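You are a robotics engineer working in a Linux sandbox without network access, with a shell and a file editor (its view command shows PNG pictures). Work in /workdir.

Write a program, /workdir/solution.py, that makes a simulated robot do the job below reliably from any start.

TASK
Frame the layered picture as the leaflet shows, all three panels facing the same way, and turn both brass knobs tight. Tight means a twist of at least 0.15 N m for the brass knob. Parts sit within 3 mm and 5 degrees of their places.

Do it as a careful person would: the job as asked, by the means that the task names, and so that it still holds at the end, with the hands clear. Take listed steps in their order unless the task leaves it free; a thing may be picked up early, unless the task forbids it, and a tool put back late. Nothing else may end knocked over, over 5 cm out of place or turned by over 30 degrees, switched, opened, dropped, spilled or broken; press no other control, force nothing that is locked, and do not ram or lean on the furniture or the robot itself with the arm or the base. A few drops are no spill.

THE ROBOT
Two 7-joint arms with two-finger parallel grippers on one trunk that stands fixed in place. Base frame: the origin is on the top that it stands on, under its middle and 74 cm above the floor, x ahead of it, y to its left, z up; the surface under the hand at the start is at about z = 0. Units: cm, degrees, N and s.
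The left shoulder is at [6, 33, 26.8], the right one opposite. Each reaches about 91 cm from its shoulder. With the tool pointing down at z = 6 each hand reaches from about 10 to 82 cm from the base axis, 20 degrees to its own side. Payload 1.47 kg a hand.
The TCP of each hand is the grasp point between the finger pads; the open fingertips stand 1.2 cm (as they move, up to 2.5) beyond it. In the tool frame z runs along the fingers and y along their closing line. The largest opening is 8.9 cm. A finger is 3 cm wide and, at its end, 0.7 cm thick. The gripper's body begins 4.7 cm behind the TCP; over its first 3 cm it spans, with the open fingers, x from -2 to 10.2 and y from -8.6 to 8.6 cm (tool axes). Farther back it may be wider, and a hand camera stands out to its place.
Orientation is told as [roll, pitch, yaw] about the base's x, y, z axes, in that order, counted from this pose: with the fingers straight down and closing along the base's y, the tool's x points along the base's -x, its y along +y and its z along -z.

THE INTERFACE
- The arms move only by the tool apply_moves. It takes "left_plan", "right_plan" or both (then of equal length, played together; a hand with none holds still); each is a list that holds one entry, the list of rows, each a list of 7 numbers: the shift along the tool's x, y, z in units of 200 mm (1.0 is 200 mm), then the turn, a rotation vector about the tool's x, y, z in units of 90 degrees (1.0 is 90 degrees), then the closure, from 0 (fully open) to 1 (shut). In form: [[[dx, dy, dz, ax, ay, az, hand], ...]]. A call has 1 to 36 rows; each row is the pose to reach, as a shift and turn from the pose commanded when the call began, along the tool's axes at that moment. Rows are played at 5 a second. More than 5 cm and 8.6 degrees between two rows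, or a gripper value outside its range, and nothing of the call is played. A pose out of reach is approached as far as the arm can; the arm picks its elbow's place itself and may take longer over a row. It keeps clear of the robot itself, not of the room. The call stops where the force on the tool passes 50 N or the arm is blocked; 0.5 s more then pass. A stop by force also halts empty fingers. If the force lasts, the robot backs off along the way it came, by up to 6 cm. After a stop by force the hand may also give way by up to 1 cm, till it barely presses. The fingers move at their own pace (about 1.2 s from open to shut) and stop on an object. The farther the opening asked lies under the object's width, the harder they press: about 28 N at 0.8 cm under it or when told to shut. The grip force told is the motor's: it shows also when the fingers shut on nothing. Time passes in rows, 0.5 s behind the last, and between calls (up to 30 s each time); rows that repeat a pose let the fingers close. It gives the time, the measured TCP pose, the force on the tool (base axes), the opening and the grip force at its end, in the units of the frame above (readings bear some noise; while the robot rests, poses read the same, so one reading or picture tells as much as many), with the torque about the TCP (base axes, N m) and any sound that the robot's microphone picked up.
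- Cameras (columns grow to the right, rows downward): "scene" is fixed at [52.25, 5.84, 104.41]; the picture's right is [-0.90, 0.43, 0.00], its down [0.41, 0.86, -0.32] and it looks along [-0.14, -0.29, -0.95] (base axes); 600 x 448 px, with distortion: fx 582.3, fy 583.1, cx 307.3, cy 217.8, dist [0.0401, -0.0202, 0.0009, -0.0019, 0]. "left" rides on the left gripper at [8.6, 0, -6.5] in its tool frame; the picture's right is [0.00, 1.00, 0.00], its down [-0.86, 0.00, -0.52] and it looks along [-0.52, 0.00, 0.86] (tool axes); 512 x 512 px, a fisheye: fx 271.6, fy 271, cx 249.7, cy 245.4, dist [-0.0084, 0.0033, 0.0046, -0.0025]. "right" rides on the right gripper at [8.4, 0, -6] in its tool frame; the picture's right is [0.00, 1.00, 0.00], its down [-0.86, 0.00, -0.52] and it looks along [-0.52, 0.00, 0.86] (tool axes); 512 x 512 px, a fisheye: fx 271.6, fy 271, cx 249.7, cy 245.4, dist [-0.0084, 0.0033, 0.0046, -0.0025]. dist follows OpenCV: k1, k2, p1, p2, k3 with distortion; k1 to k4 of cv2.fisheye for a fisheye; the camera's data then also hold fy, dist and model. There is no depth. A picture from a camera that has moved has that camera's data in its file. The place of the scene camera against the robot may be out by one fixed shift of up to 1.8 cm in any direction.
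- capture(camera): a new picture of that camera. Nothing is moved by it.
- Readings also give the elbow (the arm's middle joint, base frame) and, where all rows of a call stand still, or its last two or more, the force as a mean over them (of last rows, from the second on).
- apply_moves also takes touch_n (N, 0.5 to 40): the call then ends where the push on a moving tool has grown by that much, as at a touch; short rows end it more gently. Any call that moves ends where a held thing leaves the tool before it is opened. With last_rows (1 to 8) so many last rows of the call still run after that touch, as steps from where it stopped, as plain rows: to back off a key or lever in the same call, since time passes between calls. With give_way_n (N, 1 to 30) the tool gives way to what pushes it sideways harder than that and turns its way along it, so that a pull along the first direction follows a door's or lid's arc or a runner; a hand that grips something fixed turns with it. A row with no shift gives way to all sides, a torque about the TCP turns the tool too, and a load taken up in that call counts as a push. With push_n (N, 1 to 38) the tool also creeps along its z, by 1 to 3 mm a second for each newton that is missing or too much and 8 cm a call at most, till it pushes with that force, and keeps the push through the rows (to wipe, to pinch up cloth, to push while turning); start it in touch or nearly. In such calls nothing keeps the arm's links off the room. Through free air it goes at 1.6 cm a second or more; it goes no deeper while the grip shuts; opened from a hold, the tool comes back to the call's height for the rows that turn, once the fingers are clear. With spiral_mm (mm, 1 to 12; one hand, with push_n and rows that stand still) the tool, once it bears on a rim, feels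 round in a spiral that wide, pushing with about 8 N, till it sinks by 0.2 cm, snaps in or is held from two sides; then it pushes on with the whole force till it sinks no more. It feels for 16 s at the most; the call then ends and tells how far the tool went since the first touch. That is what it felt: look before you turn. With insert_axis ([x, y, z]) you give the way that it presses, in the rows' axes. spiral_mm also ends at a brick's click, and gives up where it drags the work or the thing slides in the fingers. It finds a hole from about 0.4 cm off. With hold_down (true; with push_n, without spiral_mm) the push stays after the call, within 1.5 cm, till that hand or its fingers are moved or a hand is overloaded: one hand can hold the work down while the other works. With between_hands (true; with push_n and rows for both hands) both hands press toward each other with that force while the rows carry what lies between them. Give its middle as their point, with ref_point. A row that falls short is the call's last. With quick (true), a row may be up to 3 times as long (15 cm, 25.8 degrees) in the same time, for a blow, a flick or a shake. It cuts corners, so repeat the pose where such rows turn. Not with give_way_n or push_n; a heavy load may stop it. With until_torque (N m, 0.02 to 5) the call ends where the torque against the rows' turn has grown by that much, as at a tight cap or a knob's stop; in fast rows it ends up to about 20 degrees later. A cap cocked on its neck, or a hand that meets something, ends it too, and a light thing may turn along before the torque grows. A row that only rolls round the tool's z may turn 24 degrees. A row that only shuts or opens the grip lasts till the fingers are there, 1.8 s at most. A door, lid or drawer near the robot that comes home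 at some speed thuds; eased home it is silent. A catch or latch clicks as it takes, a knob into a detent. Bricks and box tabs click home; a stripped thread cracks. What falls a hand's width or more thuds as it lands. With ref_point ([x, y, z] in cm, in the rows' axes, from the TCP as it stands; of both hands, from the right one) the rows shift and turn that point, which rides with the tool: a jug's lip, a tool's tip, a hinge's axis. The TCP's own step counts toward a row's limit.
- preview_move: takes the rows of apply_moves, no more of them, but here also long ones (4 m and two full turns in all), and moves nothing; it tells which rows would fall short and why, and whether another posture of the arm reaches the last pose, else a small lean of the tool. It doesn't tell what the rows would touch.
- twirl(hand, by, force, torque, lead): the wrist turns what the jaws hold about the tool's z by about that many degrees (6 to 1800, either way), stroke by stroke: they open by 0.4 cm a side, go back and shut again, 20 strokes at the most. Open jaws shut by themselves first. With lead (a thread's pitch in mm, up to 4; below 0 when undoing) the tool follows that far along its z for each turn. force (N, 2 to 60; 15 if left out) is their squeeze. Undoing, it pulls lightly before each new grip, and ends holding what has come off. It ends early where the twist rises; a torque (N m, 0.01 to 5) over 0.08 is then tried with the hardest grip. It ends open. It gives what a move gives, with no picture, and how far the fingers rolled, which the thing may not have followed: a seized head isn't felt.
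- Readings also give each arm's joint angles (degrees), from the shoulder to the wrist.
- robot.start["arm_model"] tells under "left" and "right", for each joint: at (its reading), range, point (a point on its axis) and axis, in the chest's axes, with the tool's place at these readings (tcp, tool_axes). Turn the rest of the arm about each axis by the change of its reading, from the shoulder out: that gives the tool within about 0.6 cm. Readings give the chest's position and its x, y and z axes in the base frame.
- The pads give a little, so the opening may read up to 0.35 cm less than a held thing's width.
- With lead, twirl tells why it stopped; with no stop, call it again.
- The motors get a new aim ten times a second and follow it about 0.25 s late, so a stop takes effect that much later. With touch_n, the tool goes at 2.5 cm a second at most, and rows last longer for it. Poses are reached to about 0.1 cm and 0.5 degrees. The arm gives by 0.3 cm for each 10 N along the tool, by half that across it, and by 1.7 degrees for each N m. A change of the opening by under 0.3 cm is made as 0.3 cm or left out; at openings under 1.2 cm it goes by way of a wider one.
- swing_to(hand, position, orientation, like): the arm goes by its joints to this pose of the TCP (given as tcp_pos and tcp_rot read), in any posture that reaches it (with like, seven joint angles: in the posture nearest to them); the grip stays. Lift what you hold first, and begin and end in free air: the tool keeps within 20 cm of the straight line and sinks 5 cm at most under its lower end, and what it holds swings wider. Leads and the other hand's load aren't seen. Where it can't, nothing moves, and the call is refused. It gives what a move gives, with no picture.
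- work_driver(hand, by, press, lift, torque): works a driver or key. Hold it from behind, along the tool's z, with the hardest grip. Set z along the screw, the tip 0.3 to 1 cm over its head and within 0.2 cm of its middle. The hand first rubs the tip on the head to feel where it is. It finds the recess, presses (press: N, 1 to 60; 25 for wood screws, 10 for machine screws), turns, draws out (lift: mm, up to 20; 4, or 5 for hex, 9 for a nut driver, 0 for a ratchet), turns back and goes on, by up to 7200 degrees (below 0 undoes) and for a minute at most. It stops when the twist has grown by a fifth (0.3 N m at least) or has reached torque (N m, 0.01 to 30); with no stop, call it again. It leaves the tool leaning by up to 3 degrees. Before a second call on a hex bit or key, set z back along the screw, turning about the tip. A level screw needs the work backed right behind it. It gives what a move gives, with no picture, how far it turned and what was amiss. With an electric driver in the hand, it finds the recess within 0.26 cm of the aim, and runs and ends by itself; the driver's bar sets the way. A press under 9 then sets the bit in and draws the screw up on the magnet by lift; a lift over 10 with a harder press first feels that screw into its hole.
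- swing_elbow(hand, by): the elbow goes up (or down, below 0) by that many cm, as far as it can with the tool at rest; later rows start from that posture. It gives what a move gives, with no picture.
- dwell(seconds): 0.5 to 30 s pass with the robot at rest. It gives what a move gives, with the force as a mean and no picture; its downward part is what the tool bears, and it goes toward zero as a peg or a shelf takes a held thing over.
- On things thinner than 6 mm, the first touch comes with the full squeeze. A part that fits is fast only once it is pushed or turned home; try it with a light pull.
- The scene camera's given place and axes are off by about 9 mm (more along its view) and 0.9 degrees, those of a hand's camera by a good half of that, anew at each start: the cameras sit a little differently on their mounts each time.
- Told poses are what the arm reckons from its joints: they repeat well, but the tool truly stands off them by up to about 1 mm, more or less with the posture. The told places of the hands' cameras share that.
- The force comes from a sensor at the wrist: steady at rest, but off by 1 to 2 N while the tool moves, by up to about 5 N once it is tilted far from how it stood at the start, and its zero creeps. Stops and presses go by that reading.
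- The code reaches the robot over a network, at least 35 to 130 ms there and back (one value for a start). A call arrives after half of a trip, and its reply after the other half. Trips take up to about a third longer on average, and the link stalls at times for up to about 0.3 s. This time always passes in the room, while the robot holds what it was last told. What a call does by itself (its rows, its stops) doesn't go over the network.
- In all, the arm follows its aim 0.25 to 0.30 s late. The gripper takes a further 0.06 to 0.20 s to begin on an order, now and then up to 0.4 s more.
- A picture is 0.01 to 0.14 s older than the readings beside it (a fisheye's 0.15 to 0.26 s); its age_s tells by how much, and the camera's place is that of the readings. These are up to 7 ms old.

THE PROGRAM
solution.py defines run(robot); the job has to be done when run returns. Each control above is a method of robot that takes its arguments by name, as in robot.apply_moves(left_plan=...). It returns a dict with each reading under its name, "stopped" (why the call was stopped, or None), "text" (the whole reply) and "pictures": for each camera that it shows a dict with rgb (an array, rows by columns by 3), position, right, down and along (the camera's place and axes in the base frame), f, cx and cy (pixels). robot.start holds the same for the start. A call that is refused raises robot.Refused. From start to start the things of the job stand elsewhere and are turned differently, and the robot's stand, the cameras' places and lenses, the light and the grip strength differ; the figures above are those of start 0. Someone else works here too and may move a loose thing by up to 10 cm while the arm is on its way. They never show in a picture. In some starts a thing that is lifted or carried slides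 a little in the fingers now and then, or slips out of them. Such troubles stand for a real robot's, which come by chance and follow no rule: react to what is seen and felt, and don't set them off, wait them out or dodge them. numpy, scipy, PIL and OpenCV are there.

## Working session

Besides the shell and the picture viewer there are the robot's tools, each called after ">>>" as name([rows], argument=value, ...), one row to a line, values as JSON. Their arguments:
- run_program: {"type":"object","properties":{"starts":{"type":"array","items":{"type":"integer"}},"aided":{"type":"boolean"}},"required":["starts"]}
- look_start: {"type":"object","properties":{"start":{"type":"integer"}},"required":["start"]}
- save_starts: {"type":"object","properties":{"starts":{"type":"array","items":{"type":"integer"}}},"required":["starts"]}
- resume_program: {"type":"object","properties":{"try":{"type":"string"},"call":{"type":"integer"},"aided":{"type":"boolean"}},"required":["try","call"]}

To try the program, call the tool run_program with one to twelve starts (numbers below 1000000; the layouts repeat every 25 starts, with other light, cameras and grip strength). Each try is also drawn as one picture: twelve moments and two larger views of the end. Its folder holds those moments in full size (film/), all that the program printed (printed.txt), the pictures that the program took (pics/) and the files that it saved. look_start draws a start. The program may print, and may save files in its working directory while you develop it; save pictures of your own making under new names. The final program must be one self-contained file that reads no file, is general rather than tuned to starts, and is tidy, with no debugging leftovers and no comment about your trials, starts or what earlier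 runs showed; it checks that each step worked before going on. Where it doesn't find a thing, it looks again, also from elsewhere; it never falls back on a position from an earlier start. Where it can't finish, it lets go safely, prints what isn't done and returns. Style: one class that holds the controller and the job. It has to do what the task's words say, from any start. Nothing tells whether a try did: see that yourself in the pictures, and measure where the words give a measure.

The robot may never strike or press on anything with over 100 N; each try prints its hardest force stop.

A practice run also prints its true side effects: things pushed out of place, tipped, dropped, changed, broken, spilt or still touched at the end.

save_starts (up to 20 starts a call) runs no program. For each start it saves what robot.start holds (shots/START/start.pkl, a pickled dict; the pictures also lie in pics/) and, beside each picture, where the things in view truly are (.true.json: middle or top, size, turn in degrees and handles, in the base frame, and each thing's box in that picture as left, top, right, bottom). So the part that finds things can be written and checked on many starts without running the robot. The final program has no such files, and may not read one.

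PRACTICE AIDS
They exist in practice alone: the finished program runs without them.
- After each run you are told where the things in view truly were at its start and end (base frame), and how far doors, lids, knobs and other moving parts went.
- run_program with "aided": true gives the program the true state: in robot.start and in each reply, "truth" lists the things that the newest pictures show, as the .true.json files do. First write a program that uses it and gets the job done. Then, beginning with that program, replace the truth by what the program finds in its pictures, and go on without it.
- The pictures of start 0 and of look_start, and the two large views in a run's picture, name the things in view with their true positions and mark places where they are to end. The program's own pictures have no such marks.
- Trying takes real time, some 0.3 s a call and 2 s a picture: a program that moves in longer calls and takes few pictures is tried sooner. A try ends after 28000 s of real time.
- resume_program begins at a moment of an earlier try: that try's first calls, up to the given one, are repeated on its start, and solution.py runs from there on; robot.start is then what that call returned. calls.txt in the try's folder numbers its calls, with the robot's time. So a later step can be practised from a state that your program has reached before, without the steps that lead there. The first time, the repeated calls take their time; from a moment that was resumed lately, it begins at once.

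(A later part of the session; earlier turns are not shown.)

```bash
cd /workdir && ls && wc -l src/* && cat build.sh && cat src/1_base.py
```

```text
build.sh
dev
lg.sh
mont.py
pics
runs
shots
show.py
solution.py
src
start0
t.py
t2.py
t3.py
t4.py
t5.py
t6.py
t7.py
tab.py
tk.py
tp.py
v
  682 src/1_base.py
  292 src/2_motion.py
  321 src/3_vision.py
  157 src/4_job.py
  301 src/5_skills.py
 1753 total
#!/bin/bash
# build.sh final | dev [try call] [experiment file]
cd /workdir; cat src/[1-9]*.py > solution.py
if [ "$1" != final ]; then cat dev/debug.py >> solution.py; fi
if [ -n "$2" ]; then sed -i "s/^RESUME = None/RESUME = ('$2', $3)/" solution.py; fi
if [ -n "$4" ]; then cat $4 >> solution.py; fi
python3 -c "import solution" && rm -rf __pycache__
"""Frames the layered picture: two posts, three panels, the rail and two brass knobs.

Lengths are in cm, angles in degrees, and poses are 4 x 4 matrices in the base frame.
"""
import contextlib
import itertools
from types import SimpleNamespace as Record

import cv2
import numpy as np
from scipy.spatial.transform import Rotation

X, Y, Z = np.eye(3)


# ---------------------------------------------------------------- geometry

def unit(v):
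    return v / np.maximum(np.linalg.norm(v, axis=-1, keepdims=True), 1e-9)


def shift(x=0.0, y=0.0, z=0.0):
    pose = np.eye(4)
    pose[:3, 3] = x, y, z
    return pose


def turn(axis, degrees):
    """The turn about the axis 'x', 'y' or 'z'; an array of angles gives an array of poses."""
    angle = np.radians(degrees)
    i, j = {'x': (1, 2), 'y': (2, 0), 'z': (0, 1)}[axis]
    pose = np.tile(np.eye(4), np.shape(angle) + (1, 1))
    pose[..., i, i] = pose[..., j, j] = np.cos(angle)
    pose[..., j, i] = np.sin(angle)
    pose[..., i, j] = -np.sin(angle)
    return pose


def make_pose(position, axes):
    pose = shift(*position)
    pose[:3, :3] = axes
    return pose


def pose_along(position, z_axis, x_hint):
    """The pose with the given z axis whose x axis is as near to the hint as can be."""
    z_axis = unit(z_axis)
    y_axis = unit(np.cross(z_axis, x_hint + np.array([1e-5, 2e-5, 3e-5])))
    return make_pose(position, np.column_stack([np.cross(y_axis, z_axis), y_axis, z_axis]))


def flat_pose(x, y, z, yaw):
    return shift(x, y, z) @ turn('z', yaw)


def inverse(pose):
    return np.linalg.inv(pose)


def place(pose, points):
    return np.asarray(points, float) @ pose[:3, :3].T + pose[:3, 3]


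def twist(step):
    """The pose for a shift and a rotation vector."""
    return make_pose(step[:3], Rotation.from_rotvec(step[3:], degrees=True).as_matrix())


def step_between(a, b):
    """The shift and rotation vector, in the axes of pose a, that lead to pose b."""
    change = inverse(a) @ b
    return np.r_[change[:3, 3], Rotation.from_matrix(change[:3, :3]).as_rotvec(degrees=True)]


def apart(a, b):
    """The distance and the angle between two poses."""
    step = step_between(a, b)
    return np.linalg.norm(step[:3]), np.linalg.norm(step[3:])


def angle_between(a, b):
    return np.degrees(np.arccos(np.clip(np.sum(unit(a) * unit(b), axis=-1), -1, 1)))


def ramp(value, zero, one):
    return np.clip((value - zero) / (one - zero), 0, 1)


def boxes(*ranges):
    """Boxes as rows of centre (3), axes (9) and half sizes (3), from their x, y and z ranges."""
    ranges = np.array(ranges, float).reshape(-1, 3, 2)
    axes = np.tile(np.eye(3).ravel(), (len(ranges), 1))
    return np.hstack([ranges.mean(2), axes, np.ptp(ranges, axis=2) / 2])


def unpack(solid):
    return solid[..., :3], solid[..., 3:12].reshape(solid.shape[:-1] + (3, 3)), solid[..., 12:]


def place_boxes(pose, solid):
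    """The boxes moved by a pose, or by each of an array of poses."""
    centre, axes, half = unpack(solid)
    centre = centre @ np.swapaxes(pose[..., :3, :3], -1, -2) + pose[..., None, :3, 3]
    axes = (pose[..., None, :3, :3] @ axes).reshape(centre.shape[:-1] + (9,))
    return np.concatenate([centre, axes, np.broadcast_to(half, centre.shape)], -1)


def cylinder(radius, height):
    """An upright cylinder, made up of boxes."""
    box = boxes(-0.92 * radius, 0.92 * radius, -0.39 * radius, 0.39 * radius, 0, height)
    return place_boxes(turn('z', np.arange(0, 180, 45)), box)[:, 0]


def grown(solid, by):
    return solid + np.r_[np.zeros(12), np.full(3, by)]


def corners(solid):
    centre, axes, half = unpack(solid)
    signs = np.array(list(itertools.product((-1, 1), repeat=3)))
    return centre[..., None, :] + (signs * half[..., None, :]) @ np.swapaxes(axes, -1, -2)


def lowest(solid):
    centre, axes, half = unpack(solid)
    return (centre[..., 2] - np.sum(np.abs(axes[..., 2, :]) * half, -1)).min(-1)


def clearance(moving, fixed, enough=4.0):
    """The least gap, up to `enough`, between each set of moving boxes and the fixed boxes."""
    gaps = np.full(len(moving), float(enough))
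    centre, _, half = unpack(moving)
    radius = np.linalg.norm(half, axis=-1)
    for middle, frame, size in zip(*unpack(fixed)):
        local = (centre - middle) @ frame
        outside = np.linalg.norm(np.maximum(np.abs(local) - size, 0), axis=-1)
        near = np.nonzero((outside - radius < gaps[:, None]) & (gaps[:, None] > -1))
        if not len(near[0]):
            continue
        _, axes, extent = unpack(moving[near])
        axes = frame.T @ axes
        own = np.swapaxes(axes, 1, 2)
        crossed = unit(np.cross(np.eye(3)[None, :, None], own[:, None]).reshape(-1, 9, 3) + 1e-7)
        tests = np.concatenate([np.broadcast_to(np.eye(3), own.shape), own, crossed], 1)
        gap = (np.abs(tests @ local[near][:, :, None]) - np.abs(tests @ axes) @ extent[:, :, None])
        np.minimum.at(gaps, near[0], (gap[..., 0] - np.abs(tests) @ size).max(1))
    return gaps


def hidden(points, eye, solid):
    """Which of the points lie behind or inside one of the boxes, as seen from the eye."""
    centre, _, half = unpack(solid)
    middle = points.mean(0)
    sight = eye - middle
    share = np.clip((centre - middle) @ sight / (sight @ sight), 0, 1)
    aside = np.linalg.norm(centre - middle - share[:, None] * sight, axis=1)
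    spread = np.linalg.norm(points - middle, axis=1).max()
    centre, axes, half = unpack(solid[aside < np.linalg.norm(half, axis=1) + spread * (1 - share)])
    start = (points - centre[:, None]) @ axes
    ray = (eye - points) @ axes + 1e-9
    first, second = (-half[:, None] - start) / ray, (half[:, None] - start) / ray
    enter, leave = np.minimum(first, second).max(2), np.maximum(first, second).min(2)
    return ((enter < leave) & (leave > 0) & (leave < 1)).any(0)


# ---------------------------------------------------------------- the robot's build

HANDS = ('right', 'left')
OTHER = {'right': 'left', 'left': 'right'}
SHOULDER = {'right': np.array([6.0, -33.0, 26.8]), 'left': np.array([6.0, 33.0, 26.8])}
SENSE = {'right': np.ones(7), 'left': np.array([-1.0, 1, -1, 1, -1, 1, -1])}
JOINT_LOW = np.array([-175.0, -116, -175, 27, -175, -95, -175])
JOINT_HIGH = np.array([175.0, 118, 175, 181, 175, 178, 175])
UPPER_ARM = np.array([5.25, 0, 29.3])
FOREARM = np.array([-7.75, 0, 34.25])
WRIST_TO_TCP = np.array([-7.6, 0, 24.68])
TOOL_DOWN = turn('y', 180)
ROW_UNITS = (20, 20, 20, 90, 90, 90)
FULL_OPENING = 8.9
PAD_MIDDLE = 1.5
HAND_CAMERA = (8.6, 0, -6.7)
LINKS = (boxes((-4.8, 4.8, -7, 7, 4, 20), (-3, 9.5, -7, 7, 20, 34)),
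         boxes((-11.5, 3, -8, 8, -4, 15), (-11.7, -3.8, -5, 5, 15, 37)),
         boxes((-4, 4, -6, 6, -4, 4), (-11.6, -3.6, -4, 4, -4.5, 6)))
TRUNK = np.vstack([place_boxes(shift(-0.4), cylinder(4.85, 4.3)),
                   boxes((-4.6, 4, -2.2, 2.2, 4, 7.5), (-9.8, 7.2, -2.9, 2.9, 7.2, 11)),
                   place_boxes(shift(0, 0, 10) @ turn('y', -14), boxes(-2.5, 2.5, -2, 2, 0, 90))])


def fingertip(opening):
    """How far the fingertips stand beyond the TCP."""
    return np.sqrt(30.25 - (opening / 2 - 0.9) ** 2) - 2.99


def gripper_boxes(opening):
    """The gripper in the tool frame: two pads, two fingers, four links, the body, the camera."""
    tip, side = fingertip(opening), opening / 2
    limbs = [(1.5, side, side + 0.7, tip - 4.2, tip), (1.3, side + 0.1, side + 1.35, tip - 5.4, tip - 1.1),
             (1.0, side + 0.3, side + 3.2, tip - 7.2, tip - 4.7),
             (0.9, side + 2.5, 5.35 + 0.73 * side, tip - 9.2, tip - 6.0)]
    fingers = [(-x, x, s * y0, s * y1, z0, z1) for x, y0, y1, z0, z1 in limbs for s in (1, -1)]
    return boxes(*fingers, (-2.4, 2.4, -5.3, 5.3, -8.5, -4.7), (-3.7, 3.7, -5, 5, -19, -8.5),
                 (-5.8, -3, -1.8, 1.8, -12.2, -8.2), (3, 8, -0.6, 0.6, -12.6, -8.8),
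                 (7.4, 10.8, -1.6, 1.6, -9.8, -6.0))


def link_poses(hand, joints):
    """The poses of the upper arm, the forearm, the wrist and the tool for arrays of joint angles."""
    q = np.moveaxis(np.asarray(joints, float) * SENSE[hand], -1, 0)
    upper = shift(*SHOULDER[hand]) @ turn('z', q[0]) @ turn('y', q[1]) @ turn('z', q[2])
    fore = upper @ shift(*UPPER_ARM) @ turn('y', q[3])
    wrist = fore @ shift(*FOREARM) @ turn('z', q[4]) @ turn('y', q[5])
    return upper, fore, wrist, wrist @ shift(*WRIST_TO_TCP) @ turn('z', 180 + q[6])


def arm_boxes(hand, joints):
    """The moving links: upper arm (two boxes), forearm (two) and wrist (two)."""
    return np.concatenate([place_boxes(pose, link) for pose, link in zip(link_poses(hand, joints), LINKS)], -2)


def column_boxes(hand):
    """The arm's foot, column and shoulder."""
    rest = boxes((-5.5, 5.5, -5.5, 5.5, 0, 1), (-9, 0, -2.5, 2.5, 0, 7), (-5.5, 5.5, -5.5, 5.5, 20, 32))
    return place_boxes(shift(*SHOULDER[hand][:2]), np.vstack([cylinder(4.9, 21), rest]))


def all_postures(hand, tools, step):
    """Inverse kinematics over a sweep of the last joint: the tool's index and the joint angles."""
    roll = np.arange(-168, 168.1, step)
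    wrist = tools[:, None, :3, :3] @ turn('z', 180 - roll)[:, :3, :3]
    reach = tools[:, None, :3, 3] - SHOULDER[hand] - wrist @ WRIST_TO_TCP
    upper, fore = np.linalg.norm(UPPER_ARM), np.linalg.norm(FOREARM)
    bend = (np.sum(reach ** 2, -1) - upper ** 2 - fore ** 2) / (2 * upper * fore)
    index, which = np.nonzero(np.abs(bend) < 0.97)
    wrist, reach, roll = wrist[index, which], unit(reach[index, which]), roll[which]
    elbow = np.degrees(np.arccos(bend[index, which])) + angle_between(UPPER_ARM, FOREARM)
    bent = turn('y', elbow)[:, :3, :3]
    local = unit(UPPER_ARM + bent @ FOREARM)
    a, b = np.sum(reach * wrist[:, :, 2], 1), -np.sum(reach * wrist[:, :, 0], 1)
    cosine = np.sum(local * bent[:, :, 2], 1) / np.hypot(a, b)
    keep = np.repeat(np.nonzero(np.abs(cosine) < 1)[0], 2)
    index, wrist, reach, bent, local = (v[keep] for v in (index, wrist, reach, bent, local))
    pitch = np.arctan2(b, a)[keep] + np.resize([1, -1], len(keep)) * np.arccos(cosine[keep])
    along = np.cos(pitch)[:, None] * wrist[:, :, 2] - np.sin(pitch)[:, None] * wrist[:, :, 0]

    def frame(u, v):
        normal = unit(np.cross(u, v))
        return np.stack([u, normal, np.cross(u, normal)], 2)

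    arm = frame(reach, along) @ np.swapaxes(frame(local, bent[:, :, 2]), 1, 2)
    rest = np.swapaxes(arm @ bent, 1, 2) @ wrist
    lean = np.where(arm[:, 2, 0] < 0, 1, -1)
    joints = np.degrees(np.column_stack([
        np.arctan2(lean * arm[:, 1, 2], lean * arm[:, 0, 2]), lean * np.arccos(np.clip(arm[:, 2, 2], -1, 1)),
        np.arctan2(lean * arm[:, 2, 1], -lean * arm[:, 2, 0]), np.radians(elbow[keep]),
        np.arctan2(-rest[:, 0, 1], rest[:, 1, 1]), pitch, np.radians(roll[keep])]))
    joints = (joints * SENSE[hand] + 180) % 360 - 180
    inside = joint_room(joints).min(1) > 5
    return index[inside], joints[inside]


def joint_room(joints):
    return np.minimum(joints - JOINT_LOW, JOINT_HIGH - joints)


def follow(hand, joints, tools):
    """The postures next to the given ones that reach the tool poses, and which of them do."""
    scale = np.array([20, 20, 20, 1])
    for _ in range(4):
        poses = link_poses(hand, joints[:, None] + 0.01 * np.eye(8, 7, -1))[3]
        slopes = 100 * ((poses[:, 1:] - poses[:, :1]) * scale).reshape(-1, 7, 16)
        miss = ((tools - poses[:, 0]) * scale).reshape(-1, 16, 1)
        change = np.linalg.solve(slopes @ np.swapaxes(slopes, 1, 2) + 1e-4 * np.eye(7), slopes @ miss)
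        joints = joints + np.clip(change[..., 0], -15, 15)
    return joints, (np.abs(miss).max((1, 2)) < 0.1) & (joint_room(joints).min(1) > 4)


def strain(joints):
    """How awkward the postures are."""
    return ((joints[:, 2] / 50) ** 2 + 0.3 * (joints[:, 4] / 90) ** 2 + 0.5 * ramp(joints[:, 5], 20, -10)
            + np.sum(ramp(joint_room(joints), 30, 5) ** 2, 1))


def self_clearance(hand, joints, gripper):
    """The least gap that an arm, with these boxes in its tool frame, leaves to itself and its column."""
    upper, fore, wrist, tool = link_poses(hand, joints)
    gripper = place_boxes(tool, gripper)
    end = np.concatenate([place_boxes(wrist, LINKS[2]), gripper], 1)
    return np.min([clearance(np.concatenate([place_boxes(fore, LINKS[1]), end], 1), column_boxes(hand)),
                   clearance(place_boxes(inverse(upper), end), LINKS[0]),
                   clearance(place_boxes(inverse(fore), gripper), LINKS[1]) + 2], 0)


# ---------------------------------------------------------------- the things' shapes

# What tells a surface from its surroundings: weights of the logarithms of red, green and blue.
NONE, ANY, BLACK, PALE, BRASS, WOOD, GREEN, BLUE, PINK = range(9)
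CONTRAST = np.array([[0, 0, 0], [0, 0, 0], [-0.3, -0.5, -0.2], [0.7, 0, 0.5], [0.7, 0.1, -0.8],
                     [1.0, 0.3, -0.7], [-0.6, 0.4, -0.5], [-0.7, 0, 0.7], [0.7, -1.4, 0.7]])

PLINTH_TOP = 2.8
SOCKET = 9.7
POST_HEIGHT = 12.5
STUD_TOP = 15.1
TENON = 1.5
GROOVE_PITCH = 1.4
RAIL_HEIGHT = 1.6
PANEL_HALF = 9.05
RACK_FLOOR = 1.0
RACK_TOP = 2.4
RACK_PITCH = 5.25
SLOTS = np.array([flat_pose(0, k * RACK_PITCH, RACK_FLOOR, yaw) for k in (-1, 0, 1) for yaw in (0, 180)])
PLAY = np.array([0.08, 0.15, 0, 1.0, 0.2, 0.5])
THREAD_MM = 1.0
TIGHT_NM = 0.25
KNOB_BASE = -1.2
KNOB_PROFILE = np.array([(1.08, -1.2), (1.28, -0.94), (1.28, 0.1), (1.06, 0.58), (0.93, 0.84),
                         (0.75, 1.04), (0.52, 1.19), (0.27, 1.27), (0, 1.3)])


def panel_top(name, x):
    """The height of a panel's upper edge along its length."""
    mean, swing, crest, wave = {'meadow': (4.9, 0.5, 0, 9.05), 'hills': (7.5, 1.3, -4.3, 13.6),
                                'sky': (12.4, 0, 0, 1)}[name]
    return mean + swing * np.cos(2 * np.pi * (x - crest) / wave)


def edge(a, b, first, second, outline, crease, spacing=0.8, weight=1.0):
    """Samples of the edge between two faces: point, direction, the faces' normals, the contrast
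    where it is an outline, the contrast where both faces are seen, and the length it stands for."""
    a, b = np.array(a, float), np.array(b, float)
    length = np.linalg.norm(b - a)
    count = max(1, round(length / spacing))
    points = a + ((np.arange(count) + 0.5) / count)[:, None] * (b - a)
    rest = np.r_[unit(b - a), first, second, outline, crease, weight * length / count]
    return np.hstack([points, np.tile(rest, (count, 1))])
< truncated lines 374-428 >
...Z, PALE)
             for x in (SOCKET, -SOCKET) for s in (1, -1)]
    return Record(solid=boxes(body), edges=np.vstack([box_edges(body, BLACK, NONE, 1)] + holes))


def panel_shape(name, paint):
    """A panel stands on its origin, with the painted face toward -y."""
    xs = np.linspace(-PANEL_HALF, PANEL_HALF, 25)
    rim = [(-PANEL_HALF, 0)] + list(zip(xs, panel_top(name, xs))) + [(PANEL_HALF, 0), (-PANEL_HALF, 0)]
    rows = []
    for (x0, z0), (x1, z1) in zip(rim, rim[1:]):
        out = unit(np.array([z0 - z1, 0, x1 - x0]))
        rows += [edge((x0, -0.2, z0), (x1, -0.2, z1), -Y, out, WOOD if out[2] > 0.5 else ANY, paint),
                 edge((x0, 0.2, z0), (x1, 0.2, z1), Y, out, *((WOOD, BLACK) if out[2] > 0.5 else (BRASS, NONE)))]
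    for x, end in ((PANEL_HALF, X), (-PANEL_HALF, -X)):
        for z, face in ((panel_top(name, x), Z), (0, -Z)):
            rows.append(edge((x, -0.1, z), (x, 0.1, z), face, end, BRASS, PALE, 0.07, 20))
    slices = [(a, b, -0.2, 0.2, 0, panel_top(name, np.linspace(a, b, 5)).min())
              for a, b in zip(xs[::3], xs[3::3])]
    return Record(solid=boxes(*slices), edges=np.vstack(rows))


def leaflet_shape():
    lean, sheet = shift(0, -9.7, 0.4) @ turn('x', -30), (-21, 21, 0, 0.2, 0, 30.2)
    rows = box_edges(sheet, PALE, NONE, 3)
    rows[:, :12] = (rows[:, :12].reshape(-1, 3) @ lean[:3, :3].T).reshape(-1, 12)
    rows[:, :3] += lean[:3, 3]
    prop = boxes((-19, 19, -9, 9.7, 0, 0.5), (-17, 17, -2, 9, 0, 12), (-17, 17, 3.5, 7, 12, 22))
    return Record(solid=np.vstack([place_boxes(lean, boxes(sheet)), prop]), edges=rows)


def stand_shape(base, block):
    return Record(solid=boxes(base, block), edges=np.vstack(
        [box_edges(base, BRASS, NONE, 1.5, top=PALE), box_edges(block, NONE, NONE, 1.5, -Z, PALE)]))


def round_edges(kind, eye):
    """The outlines of the round shapes, which depend on where they are seen from."""
    if kind == 'post':
        side = unit(np.cross(Z, eye))
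        far, top = np.cross(Z, side), STUD_TOP * Z
        return [edge(0.3 * s + (POST_HEIGHT + 0.2) * Z, 0.3 * s + top - 0.2 * Z, s - far, s + far,
                     BRASS, NONE, 0.45, 2) for s in (side, -side)] + [
            edge(top + 0.24 * s - 0.05 * side, top + 0.24 * s + 0.05 * side, Z, s, BRASS, NONE, 1, 10)
            for s in (far, -far)]
    if kind != 'knob':
        return []
    frame = pose_along(np.zeros(3), eye, X)
    sight, out = frame[:3, 2], unit(place(frame, circle(0, 0, 1, 32)))
    normal = unit(out + sight * 1.25 / np.linalg.norm(eye))
    radial = unit(normal * (1, 1, 0))
    extent = np.column_stack([np.sum(normal * radial, 1), normal[:, 2]]) @ KNOB_PROFILE.T
    radius, height = KNOB_PROFILE[extent.argmax(1)].T
    outline = np.hstack([radial * radius[:, None] + Z * height[:, None], np.cross(sight, out),
                         normal + sight, normal - sight, np.tile([BRASS, NONE, 0.3], (len(out), 1))])
    return [outline] + ([hole_edges(circle(0, KNOB_BASE, 0.33)[::-1], -Z, ANY, weight=1)]
                        if sight[2] < -0.45 else [])


PANELS = ('meadow', 'hills', 'sky')
STEPS = ('post', 'post', *PANELS, 'rail', 'knob', 'knob')
SHAPES = {
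    'plinth': plinth_shape(), 'post': post_shape(), 'rail': rail_shape(), 'leaflet': leaflet_shape(),
    'meadow': panel_shape('meadow', GREEN), 'hills': panel_shape('hills', BLUE), 'sky': panel_shape('sky', PINK),
    'knob': Record(solid=boxes((-1.15, 1.15, -1.15, 1.15, KNOB_BASE, 0.3), (-0.7, 0.7, -0.7, 0.7, 0, 1.15)),
                   edges=np.zeros((0, 15))),
    'board': stand_shape((-12.5, 12.5, -11, 11, 0, 0.8), (-7.5, 7.5, 4.25, 9.75, 0.8, 2.6)),
    'rack': stand_shape((-10.75, 10.75, -8, 8, 0, RACK_FLOOR), (-10, 10, -7.25, 7.25, RACK_FLOOR, RACK_TOP)),
}


def new_thing(kind, pose, base=None):
    """A thing may sit in a base, or be in a hand, which holds it at a pose in the tool frame."""
    return Record(kind=kind, pose=pose, base=base, hand=None, hold=None, misses=0, failed=[],
                  tight=False, done=False)


def in_rack(thing):
    return thing.base is not None and thing.base.kind == 'rack'


def slot_of(panel):
    """The pose that a panel in the rack has if it stands upright."""
    return min(panel.base.pose @ SLOTS, key=lambda pose: sum(apart(pose, panel.pose)))


def solid_of(thing):
    return place_boxes(thing.pose, SHAPES[thing.kind].solid)


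def middle_of(thing):
    points = corners(SHAPES[thing.kind].solid).reshape(-1, 3)
    return place(thing.pose, (points.min(0) + points.max(0)) / 2)


# ---------------------------------------------------------------- grasps

SPINS = turn('z', np.arange(0, 360, 30))


def new_grasp(point, side, lean, depth, width, cost, slide=0.0, exact=True):
    """A grasp from above, turned by `side` and leaned about the closing line, whose fingertips
    stand `depth` beyond the point. Its pose is the tool's in the frame of the thing. Only an exact
    one will do for fitting the thing into the frame."""
    pose = (shift(*point) @ turn('z', side) @ TOOL_DOWN @ turn('y', lean)
            @ shift(slide, 0, depth - fingertip(width)))
    opening = width + (0.9 if width < 1 else 1.4)
    return Record(pose=pose, width=width, opening=opening, cost=cost, exact=exact,
                  solid=np.vstack([gripper_boxes(opening), gripper_boxes(width)[:2]]))


def post_grasps():
    for side, lean, height in itertools.product((0, 90, 180, 270), range(-105, 106, 15), (10.5, 8.5, 6)):
        width = 2.0 if side % 180 else 4.6
        cost = abs(lean) / 150 + 0.6 * (lean > 20) + 0.2 * (width < 3) + 0.1 * abs(height - 9)
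        yield new_grasp((0.2, 0, height), side, lean, 1.5, width, cost)
        if abs(lean) >= 30 and width > 3:
            depth = (0.7 - 1.5 * abs(np.cos(np.radians(lean)))) / abs(np.sin(np.radians(lean)))
            yield new_grasp((0.2, 0, height), side, lean, depth, width, cost + 0.8 - 0.4 * depth)


def panel_grasps(name):
    """A panel's pose in the fingers can be seen only if the camera looks at its end from outside."""
    for side, lean, x, overlap in itertools.product((0, 180), range(-50, 51, 10), np.arange(-6, 6.1, 0.75), (1.5, 2.7)):
        cost = abs(lean) / 40 + abs(x) / 4 + 0.8 * (2.7 - overlap)
        grasp = new_grasp((x, 0, panel_top(name, x) - overlap + 1), side, lean, 1.0, 0.4, cost)
        grasp.exact = abs(place(grasp.pose, HAND_CAMERA)[0]) > PANEL_HALF + 1.5
        yield grasp


def rail_grasps():
    for side, lean, x in itertools.product((0, 180), range(-45, 46, 15), (0, -2, 2, -4, 4, -6, 6)):
        depth = (0.5 - 1.5 * abs(np.sin(np.radians(lean)))) / np.cos(np.radians(lean))
        yield new_grasp((x, 0, 0), side, lean, depth, 4.6, abs(lean) / 40 + abs(x) / 4)


def knob_grasps():
    """The more of the knob's fluted side lies well within the pads, the better."""
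    yield new_grasp((0, 0, -0.9), 0, 0, 0, 2.55, 0)
    flute = np.linspace(-0.94, 0.1, 7)[:, None] * Z
    for lean, slide, depth in itertools.product(range(-165, 181, 15), (-0.8, -0.4, 0, 0.4, 0.8), (0.1, 0.4, 0.75)):
        grasp = new_grasp((0, 0, -0.5), 0, lean, depth, 2.55, 0, slide, False)
        x, _, z = place(inverse(grasp.pose), flute).T
        cover = ramp(np.minimum(fingertip(2.55) - z, 1.5 - np.abs(x)), 0, 0.5).mean()
        grasp.cost = 0.5 + abs(slide) / 2 + 4 * (1 - cover)
        if cover > 0.35:
            yield grasp
    # In a tight corner it is taken like a ball, from any side.
    for tilt, lean, (slide, depth) in itertools.product((-60, -30, 30, 60, 90), range(-165, 181, 15),
                                                        ((0, 0.8), (0, 0.35), (-0.7, 0.5), (0.7, 0.5))):
        grasp = new_grasp((0, 0, 0), 0, lean, depth, 2.75, 7 + abs(slide) - 2 * depth, slide, False)
        grasp.pose = shift(z=-0.15) @ turn('x', tilt) @ grasp.pose
        yield grasp


def usable_grasps(kind, grasps):
    """Those of the grasps in which only the fingers are near the thing."""
    grasps = list(grasps)
    bodies = np.array([place_boxes(grasp.pose, grasp.solid[8:13]) for grasp in grasps])
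    return list(itertools.compress(grasps, clearance(bodies, SHAPES[kind].solid) > 0.5))


GRASPS = {kind: usable_grasps(kind, grasps) for kind, grasps in [
    ('post', post_grasps()), ('rail', rail_grasps()), ('knob', knob_grasps()),
    *[(name, panel_grasps(name)) for name in PANELS]]}


def new_spot(base, poses, depth=0.0, drops=(0,), costs=0.0, final=False):
    """A place for a thing: the poses it may have there, in the frame of a base or of the room, how
    deep it sits, the heights from which it may be let go, and what speaks against each pose."""
    return Record(base=base, poses=[shift(z=drop) @ pose for drop in drops for pose in poses], depth=depth,
                  drops=np.repeat(drops, len(poses)), final=final,
                  costs=(2 * np.sqrt(drops)[:, None] + np.broadcast_to(costs, len(poses))).ravel())


def knob_spot(ground, tilt):
    """A place on the ground for a knob whose axis is to rest at this tilt. If it is set down
    somewhat askew, it settles by itself."""
    askew = np.array([0, 15, 30] * 2)
    poses = [ground @ shift(z=(KNOB_PROFILE @ (abs(tilted[0, 2]), -tilted[2, 2])).max()) @ spin @ tilted
             for tilted in turn('y', (tilt + askew) * np.repeat([1, -1], 3)) for spin in SPINS]
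    return new_spot(None, poses, costs=np.repeat(askew / 40, len(SPINS)))


def spot_pose(spot, pose):
    return pose if spot.base is None else spot.base.pose @ pose


def cheapest(options, complaint):
    if not options:
        raise RuntimeError(complaint)
    return min(options, key=lambda option: option.cost)


def way_out(tools, depth):
    """The poses through which the tool leaves with a thing that sits so deep: up, then away."""
    risen = shift(z=depth + 0.7) @ tools
    return risen, shift(z=4) @ risen if depth else risen @ shift(z=-6)


# ---------------------------------------------------------------- pictures

# Where the survey looks from: hand, distance and bearing from its shoulder, height, turn of the tool.
SURVEY = (('right', 46, -48, 40, -40), ('left', 46, -50, 40, 0), ('left', 34, -60, 40, 60),
          ('left', 34, -35, 40, 30), ('right', 60, -38, 36, 0), ('right', 60, -15, 36, 0),
          ('right', 36, -25, 40, 100), ('right', 42, 25, 40, 0), ('right', 32, 0, 40, -30))
CELL = 0.5
GRID = np.stack(np.meshgrid(np.arange(-25, 105, CELL), np.arange(-105, 45, CELL)), -1).astype(np.float32)

# How far a fit may move a thing: three shifts and three turns, as standard deviations.
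LOOSE = (1.0, 1.0, 0.6, 8.0, 8.0, 10.0)
FLAT = (1.5, 1.5, 0.01, 0.02, 0.02, 10.0)
GRIPPED = (0.8, 0.05, 0.8, 1.0, 8.0, 1.0)
LEVEL = (0.5, 0.08, 0.01, 1.0, 0.05, 1.0)
SLOTTED = (0.08, 0.04, 0.01, 1.5, 0.03, 0.2)
KNOWN = (0.07, 0.07, 0.05, 0.3, 0.4, 0.3)


def project(lens, camera, points):
    """The pixels at which a fisheye camera at the given pose sees the points."""
    local = (points - camera[:3, 3].astype(points.dtype)) @ camera[:3, :3].astype(points.dtype)
    aside = np.hypot(local[..., 0], local[..., 1]) + 1e-9
    angle = np.minimum(np.arctan2(aside, local[..., 2]), 1.4)
    k, square = [float(v) for v in lens['dist']], angle * angle
    scale = angle * (1 + square * (k[0] + square * (k[1] + square * (k[2] + square * k[3])))) / aside
    return np.stack([lens['cx'] + lens['f'] * scale * local[..., 0],
                     lens['cy'] + lens['fy'] * scale * local[..., 1]], -1)


def sample(image, pixels, how=cv2.INTER_LINEAR):
    """The image's values at a list or a table of pixels; 0 outside."""
    values = cv2.remap(image, np.array(pixels, np.float32, ndmin=3), None, how)
    return values[0] if pixels.ndim == 2 else values


def materials(rgb):
    """How much each pixel looks like each material, with the table top as the colour reference."""
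    image = cv2.GaussianBlur(rgb.astype(np.float32), (0, 0), 0.8) + 4
    r, g, b = np.moveaxis(image, 2, 0)
    top = (g * g > 1.22 * r * b) & (g > b) & (g > r) & (r > 0.55 * g) & (b > 0.6 * g) & (g > 45)
    tone = np.log(image / (np.percentile(image[top], 65, axis=0) if top.sum() > 500 else (118, 145, 122)))
    light, red, blue = tone[..., 1], tone[..., 0] - tone[..., 1], tone[..., 2] - tone[..., 1]
    table = ramp(np.hypot(red, blue), 0.13, 0.07) * ramp(light, -1.25, -0.95)
    floor = ramp(red, 0.33, 0.39) * ramp(np.abs(blue), 0.12, 0.08) * ramp(light, -1.2, -1.0)
    grey = ramp(blue, 0.08, 0.12) * ramp(red, 0.36, 0.3) * ramp(light, -0.15, -0.35)
    found = dict(
        table=table, floor=floor,
        black=np.maximum(grey, ramp(light, -0.8, -1.05) * (1 - table) * (1 - floor))
        * ramp(blue, 0.4, 0.3) * ramp(blue, -0.45, -0.3),
        pale=ramp(np.abs(red - 0.26), 0.11, 0.07) * ramp(np.abs(blue - 0.05), 0.12, 0.08) * ramp(light, -0.4, -0.2),
        wood=ramp(red, 0.27, 0.33) * ramp(blue, -0.08, -0.14) * ramp(blue, -0.48, -0.38) * ramp(light, -1.2, -1),
        brass=ramp(red, 0.15, 0.27) * ramp(red, 0.85, 0.75) * ramp(blue, -0.35, -0.45),
        meadow=ramp(red, 0.3, 0.2) * ramp(blue, -0.25, -0.4),
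        hills=ramp(blue, 0.35, 0.5),
        sky=ramp(red, 0.42, 0.5) * ramp(blue, 0.06, 0.12))
    return {name: (255 * share).astype(np.uint8) for name, share in found.items()}


def patch_kernel(patches, yaw, cell):
    """A filter that sums the weighted means over rectangles (weight, x, y, length, width)."""
    reach = int(max(np.hypot(abs(x) + a / 2, abs(y) + b / 2) for _, x, y, a, b in patches) / cell) + 1
    steps = np.arange(-reach, reach + 1) * cell
    local = np.stack(np.meshgrid(steps, steps), -1) @ turn('z', yaw)[:2, :2]
    kernel = np.zeros(local.shape[:2], np.float32)
    for weight, x, y, length, width in patches:
        inside = ramp((np.abs(local - (x, y)) - (length / 2, width / 2)).max(-1), cell / 2, -cell / 2)
        kernel += weight * inside / inside.sum()
    return kernel


def framed(length, width, rim=1.5, weight=0.6):
    """A rectangle that counts for a match, within a frame that counts against it."""
    x, y = (length + rim) / 2 + 0.5, (width + rim) / 2 + 0.5
    return [(1, 0, 0, length, width)] + [patch for s in (1, -1) for patch in (
        (-weight / 4, s * x, 0, rim, width), (-weight / 4, 0, s * y, length, rim))]


def best_matches(layers, yaws, least, count, thin=1, spacing=3.0):
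    """The best places (x, y, yaw) for patterns of patches on plan maps."""
    grid = GRID[::thin, ::thin]
    scores = np.array([sum(cv2.filter2D(plan[::thin, ::thin], -1, patch_kernel(patches, yaw, CELL * thin),
                                        borderType=cv2.BORDER_CONSTANT) for plan, patches in layers)
                       for yaw in yaws])
    best, which = scores.max(0), scores.argmax(0)
    found = []
    while len(found) < count and best.max() > least:
        cell = np.unravel_index(best.argmax(), best.shape)
        found.append((*grid[cell].astype(float), yaws[which[cell]]))
        best[np.linalg.norm(grid - grid[cell], axis=-1) < spacing] = -1
    return found
```

```bash
cd /workdir && cat src/2_motion.py
```

```text
class PictureFramer:
    """The robot's controller and its job. A step that doesn't work raises a RuntimeError."""

    def __init__(self, robot):
        self.robot = robot
        self.reading = robot.start
        self.aim = {}
        self.closure = dict.fromkeys(HANDS, 0.0)
        self.parked = set()
        self.mount = {}
        self.calibrated = set()
        self.things = []
        self.wall = boxes()
        self.table = np.ones(GRID.shape[:2], bool)
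        self.bare = ~self.table

    def all_of(self, *kinds):
        return [thing for thing in self.things if thing.kind in kinds]

    @property
    def plinth(self):
        return self.all_of('plinth')[0]

    def family(self, thing):
        """The thing and all that sits in it."""
        return [thing] + [other for other in self.things if other.base is thing]

    def others(self, things):
        return [other for other in self.things if not any(other is thing for thing in things)]

    def relocate(self, thing, pose):
        change = pose @ inverse(thing.pose)
        for member in self.family(thing)[1:]:
            member.pose = change @ member.pose
        thing.pose = pose

    # ------------------------------------------------------------ moving

    def tool(self, hand):
        axes = Rotation.from_euler('xyz', self.reading[hand + '_tcp_rot'], degrees=True).as_matrix()
        return make_pose(self.reading[hand + '_tcp_pos'], axes) @ TOOL_DOWN

    def commanded(self, hand):
        """The pose that the tool was last told to take; it rests a little off it."""
        return self.aim.setdefault(hand, self.tool(hand))

    def width(self, hand):
        return self.reading[hand + '_grip_width']

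    def joints(self, hand):
        return np.array(self.reading[hand + '_joint angles'], float)

    def held(self, hand):
        return [thing for thing in self.things if thing.hand == hand]

    def hand_solid(self, hand):
        """The gripper and what it holds, in the tool frame."""
        return np.vstack([gripper_boxes(self.width(hand))] + [
            place_boxes(thing.hold, SHAPES[thing.kind].solid) for thing in self.held(hand)])

    def arm_solid(self, hand):
        return np.vstack([column_boxes(hand), arm_boxes(hand, self.joints(hand)),
                          place_boxes(self.tool(hand), self.hand_solid(hand))])

    def obstacles(self, hand, ignore=()):
        things = [solid_of(thing) for thing in self.others([*ignore, *self.held(hand)])]
        return np.vstack([TRUNK, self.wall, column_boxes(OTHER[hand])] + things)

    def note(self, reply):
        """Takes in a reply's readings. True if the call ran to its end."""
        self.reading = reply
        for hand in HANDS:
            distance, angle = apart(self.commanded(hand), self.tool(hand))
            if reply['stopped'] or distance > 0.45 or angle > 2:
                del self.aim[hand]
        for hand in HANDS:
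            for thing in self.held(hand):
                thing.pose = self.tool(hand) @ thing.hold
                if self.width(hand) < 0.6 * thing.grasp.width:
                    thing.hand, thing.pose = None, shift(z=-lowest(solid_of(thing))) @ thing.pose
                    raise RuntimeError(f'the {thing.kind} slipped out of the fingers')
        return not reply['stopped']

    def play(self, hand, path, **options):
        """Plays a row for each pose of the path. True if nothing stopped it."""
        for first in range(0, len(path), 36):
            start, poses = self.commanded(hand), path[first:first + 36]
            rows = [(step_between(start, pose) / ROW_UNITS).tolist() + [self.closure[hand]] for pose in poses]
            self.aim[hand] = poses[-1]
            if not self.note(self.robot.apply_moves(**{hand + '_plan': [rows]}, **options)):
                return False
        return True

    def glide(self, hand, *poses, pace=3.5, **options):
        """Moves in straight lines through the poses, by `pace` cm a row. True if nothing stopped it."""
        path, last = [], self.commanded(hand)
        for pose in poses:
            step = step_between(last, pose)
            count = int(max(np.linalg.norm(step[:3]), np.linalg.norm(step[3:]) / 2.3) / pace) + 1
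            path += [last @ twist(step * k / count) for k in range(1, count + 1)]
            last = pose
        return self.play(hand, path, **options)

    def move(self, hand, *poses, **options):
        """Glides through free air."""
        if not self.glide(hand, *poses, **options) or apart(self.tool(hand), poses[-1])[0] > 0.6:
            raise RuntimeError(f'the {hand} hand did not get through: {self.reading["stopped"] or "out of reach"}')

    def grip(self, hand, opening):
        closure = float(1 - opening / FULL_OPENING)
        if closure != self.closure[hand]:
            self.closure[hand] = closure
            self.play(hand, [self.commanded(hand)])

    def swing(self, hand, joints):
        """Goes to the posture by the joints; in halves if that is far from straight, or is refused."""
        postures = np.linspace(self.joints(hand), joints, 3)
        tools = link_poses(hand, postures)[3]
        first, middle, last = tools[:, :3, 3]
        if np.linalg.norm(middle - (first + last) / 2) < 12 and middle[2] > min(first[2], last[2]) - 2:
            angles = Rotation.from_matrix((tools[2] @ TOOL_DOWN)[:3, :3]).as_euler('xyz', degrees=True)
            try:
                reply = self.robot.swing_to(hand=hand, position=last.tolist(), orientation=angles.tolist(),
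                                            like=joints.tolist())
                self.aim[hand] = tools[2]
                if self.note(reply):
                    return
                raise RuntimeError(f'the {hand} arm was stopped: {self.reading["stopped"]}')
            except self.robot.Refused:
                if np.ptp(postures, axis=0).max() < 12:
                    raise
        self.swing(hand, postures[1])
        self.swing(hand, joints)

    def travel(self, hand, joints):
        """Takes the arm to the posture, clear of everything."""
        self.park(OTHER[hand])
        self.parked.discard(hand)
        self.take_route(hand, joints)

    def take_route(self, hand, joints):
        for refusals in range(5):
            route = next(itertools.islice(self.routes(hand, joints), 2 * refusals, None), None)
            if route is None:
                break
            try:
                for posture, straight in route:
                    if straight:
                        self.move(hand, link_poses(hand, posture)[3])
                    else:
                        self.swing(hand, posture)
                return
            except self.robot.Refused:
                continue
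        raise RuntimeError(f'no free way was found for the {hand} arm')

    def park(self, hand):
        """Folds the arm up, away from the work."""
        if hand in self.parked:
            return
        tools = np.array([self.ready_pose(hand, 28, azimuth, 40) for azimuth in range(-120, 121, 10)])
        costs, postures = self.postures(hand, [tools], self.hand_solid(hand), self.obstacles(hand), 2.5)
        work = np.array([thing.pose[:3, 3] for thing in self.others(self.all_of('leaflet'))] + [SHOULDER[OTHER[hand]]])
        costs -= np.linalg.norm(tools[:, None, :2, 3] - work[:, :2], axis=2).min(1).clip(0, 38) / 10
        costs += np.abs(postures - self.joints(hand))[:, 0] / 500
        if costs.min() == np.inf:
            raise RuntimeError(f'there is no room to fold the {hand} arm up')
        self.take_route(hand, postures[costs.argmin()])
        self.parked.add(hand)

    @staticmethod
    def ready_pose(hand, radius, azimuth, height, spin=0):
        """A pose with the tool pointing down, at a distance and a bearing from the shoulder."""
        return flat_pose(*SHOULDER[hand][:2], height, azimuth) @ flat_pose(radius, 0, 0, 180 + spin) @ TOOL_DOWN

    # ------------------------------------------------------------ planning

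    def postures(self, hand, stages, gripper, obstacles, margin):
        """For tool poses that run through the stages, the cost (infinite if it can't be done)
        and the posture at the last stage."""
        count = len(stages[0])
        gripper = np.broadcast_to(gripper, (count,) + gripper.shape[-2:])
        gaps = np.full(count, 4.0)
        for tools in stages + [(a + b) / 2 for a, b in zip(stages, stages[1:])]:
            free = gaps > margin
            solid = place_boxes(tools[free], gripper[free])
            gaps[free] = np.min([gaps[free], clearance(solid, obstacles, margin + 1), lowest(solid)], 0)
        index, joints = all_postures(hand, stages[0][gaps > margin], 8)
        index, cost = np.nonzero(gaps > margin)[0][index], strain(joints)
        order = np.lexsort((cost, index))
        rank = np.arange(len(order)) - np.searchsorted(index[order], index[order])
        costs, postures = np.full(count, np.inf), np.zeros((count, 7))
        for batch in (order[rank < 2], order[(rank >= 2) & (rank % 2 == 0)]):
            batch = batch[cost[batch] + 1 < costs[index[batch]]]
            which, posture, total = index[batch], joints[batch], cost[batch]
            for tools in stages:
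                posture, reached = follow(hand, posture, tools[which])
                arm = arm_boxes(hand, posture)
                room = np.min([clearance(arm, obstacles) - 1, lowest(arm) - 1,
                               self_clearance(hand, posture, gripper[which])], 0)
                total = np.maximum(total, strain(posture) + 2 * ramp(room, 2.5, 0))
                which, posture, total = (v[reached & (room > 0)] for v in (which, posture, total))
            for k in np.argsort(-total):
                if total[k] < costs[which[k]]:
                    costs[which[k]], postures[which[k]] = total[k], posture[k]
        return costs + ramp(gaps, margin + 0.7, margin), postures

    def routes(self, hand, goal):
        """Clear routes to the posture, the shortest first: straight up, by the joints, straight down.
        A route is a list of postures, each with whether the tool goes there in a straight line."""
        start, gripper = self.joints(hand), self.hand_solid(hand)
        obstacles = np.vstack([self.obstacles(hand), grown(self.arm_solid(OTHER[hand]), 1)])

        def room(postures):
            solid = np.concatenate([arm_boxes(hand, postures), place_boxes(link_poses(hand, postures)[3], gripper)], 1)
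            return solid[..., :3], np.min([clearance(solid, obstacles, 3), lowest(solid),
                                           self_clearance(hand, postures, gripper) + 1.5], 0)

        ends, end_room = room(np.array([start, goal]))

        def clear(first, last):
            places, gaps = room(np.linspace(first, last, int(np.abs(last - first).max() / 3) + 3)[1:])
            gone = np.linalg.norm(places[:, None] - ends, axis=3).max(2)
            return np.all(gaps > np.minimum(2.5, (np.minimum(end_room * 0.8, end_room - 0.1) + 0.06 * gone).min(1)))

        def lifts(posture):
            found = [posture]
            while len(found) < 7:
                higher, reached = follow(hand, found[-1][None], shift(z=5) @ link_poses(hand, found[-1])[3])
                if not reached[0] or not clear(found[-1], higher[0]):
                    break
                found.append(higher[0])
            return found

        def length(*postures):
            return np.linalg.norm(np.diff(postures, axis=0) * (1, 1, 1, 1, 0.6, 0.6, 0.4), axis=1).sum()

        pairs = sorted(itertools.product(lifts(start), lifts(goal)), key=lambda pair: length(start, *pair, goal))
        chance = np.random.default_rng(0)
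        detours = [(up, (up + down) / 2 + chance.normal(0, spread, 7), down)
                   for spread in np.linspace(10, 50, 300) for up, down in [pairs[chance.integers(len(pairs))]]]
        for route in pairs + detours:
            if all(joint_room(via).min() > 5 and room(via[None])[1][0] > 2.5 for via in route[1:-1]) and all(
                    clear(a, b) for a, b in zip(route, route[1:])):
                yield ([(route[0], True)] * (route[0] is not start) + [(posture, False) for posture in route[1:]]
                       + [(goal, True)] * (route[-1] is not goal))

    def ways(self, thing, spot, hand, grasps, margin=0.12):
        """For each grasp that can do it, the best way to take the thing from the spot or set it there."""
        if not grasps or np.linalg.norm(spot_pose(spot, spot.poses[0])[:3, 3] - SHOULDER[hand]) > 100:
            return []
        tools = np.array([spot_pose(spot, pose) @ grasp.pose for pose in spot.poses for grasp in grasps])
        gripper = np.array([grasp.solid for grasp in grasps] * len(spot.poses))
        costs, postures = self.postures(hand, [tools, *way_out(tools, spot.depth)], gripper,
                                        self.obstacles(hand, [thing]), margin)
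        middles = np.repeat([middle_of(new_thing(thing.kind, spot_pose(spot, pose))) for pose in spot.poses], len(grasps), 0)
        costs += 0.15 * np.abs(np.cross(middles - (tools @ (0, 0, PAD_MIDDLE, 1))[:, :3], tools[:, :3, 1])[:, 2])
        costs = costs.reshape(len(spot.poses), -1) + spot.costs[:, None]
        return [Record(cost=costs[k, g] + grasp.cost / 2, hand=hand, grasp=grasp, spot=spot, pose=spot.poses[k],
                       drop=spot.drops[k], joints=postures[k * len(grasps) + g])
                for g, (grasp, k) in enumerate(zip(grasps, costs.argmin(0))) if costs[k, g] < np.inf]

    def transfers(self, thing, source, targets, grasps):
        """For each target that can be reached, the cheapest pair of ways that takes the thing there."""
        found = {}
        for hand in HANDS:
            effort = 0.7 * (hand in self.parked) + 1.0 * (hand not in self.calibrated)
            picks = sorted(self.ways(thing, source, hand, grasps), key=lambda way: way.cost)[:200]
            picks = {id(way.grasp): way for way in picks}
            for k, target in enumerate(targets):
                for put in self.ways(thing, target, hand, [way.grasp for way in picks.values()]):
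                    pick = picks[id(put.grasp)]
                    doubt = sum(2 * ramp(np.dot(apart(grasp.pose, put.grasp.pose), (10, 1)), 30, 0)
                                for grasp in thing.failed)
                    transfer = Record(cost=effort + pick.cost + put.cost + doubt, pick=pick, put=put)
                    if k not in found or transfer.cost < found[k].cost:
                        found[k] = transfer
        return sorted(found.values(), key=lambda transfer: transfer.cost)

    def plan(self, thing):
        """The transfer that takes the thing to its goal, or else to a rest from which it can go on."""
        grasps, source, goals = GRASPS[thing.kind], self.source(thing), self.goals(thing.kind)
        exact = [grasp for grasp in grasps if grasp.exact]
        options = self.transfers(thing, source, goals, exact)[:1]
        if not options or options[0].cost > 6:
            for transfer in self.transfers(thing, source, self.rests(thing), grasps)[:8]:
                onward = self.transfers(thing, transfer.put.spot, goals, exact)
                transfer.cost += 2.5 + (onward[0].cost if onward else 20)
                options.append(transfer)
        return cheapest(options, f'no way was found to take hold of the {thing.kind}')
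```

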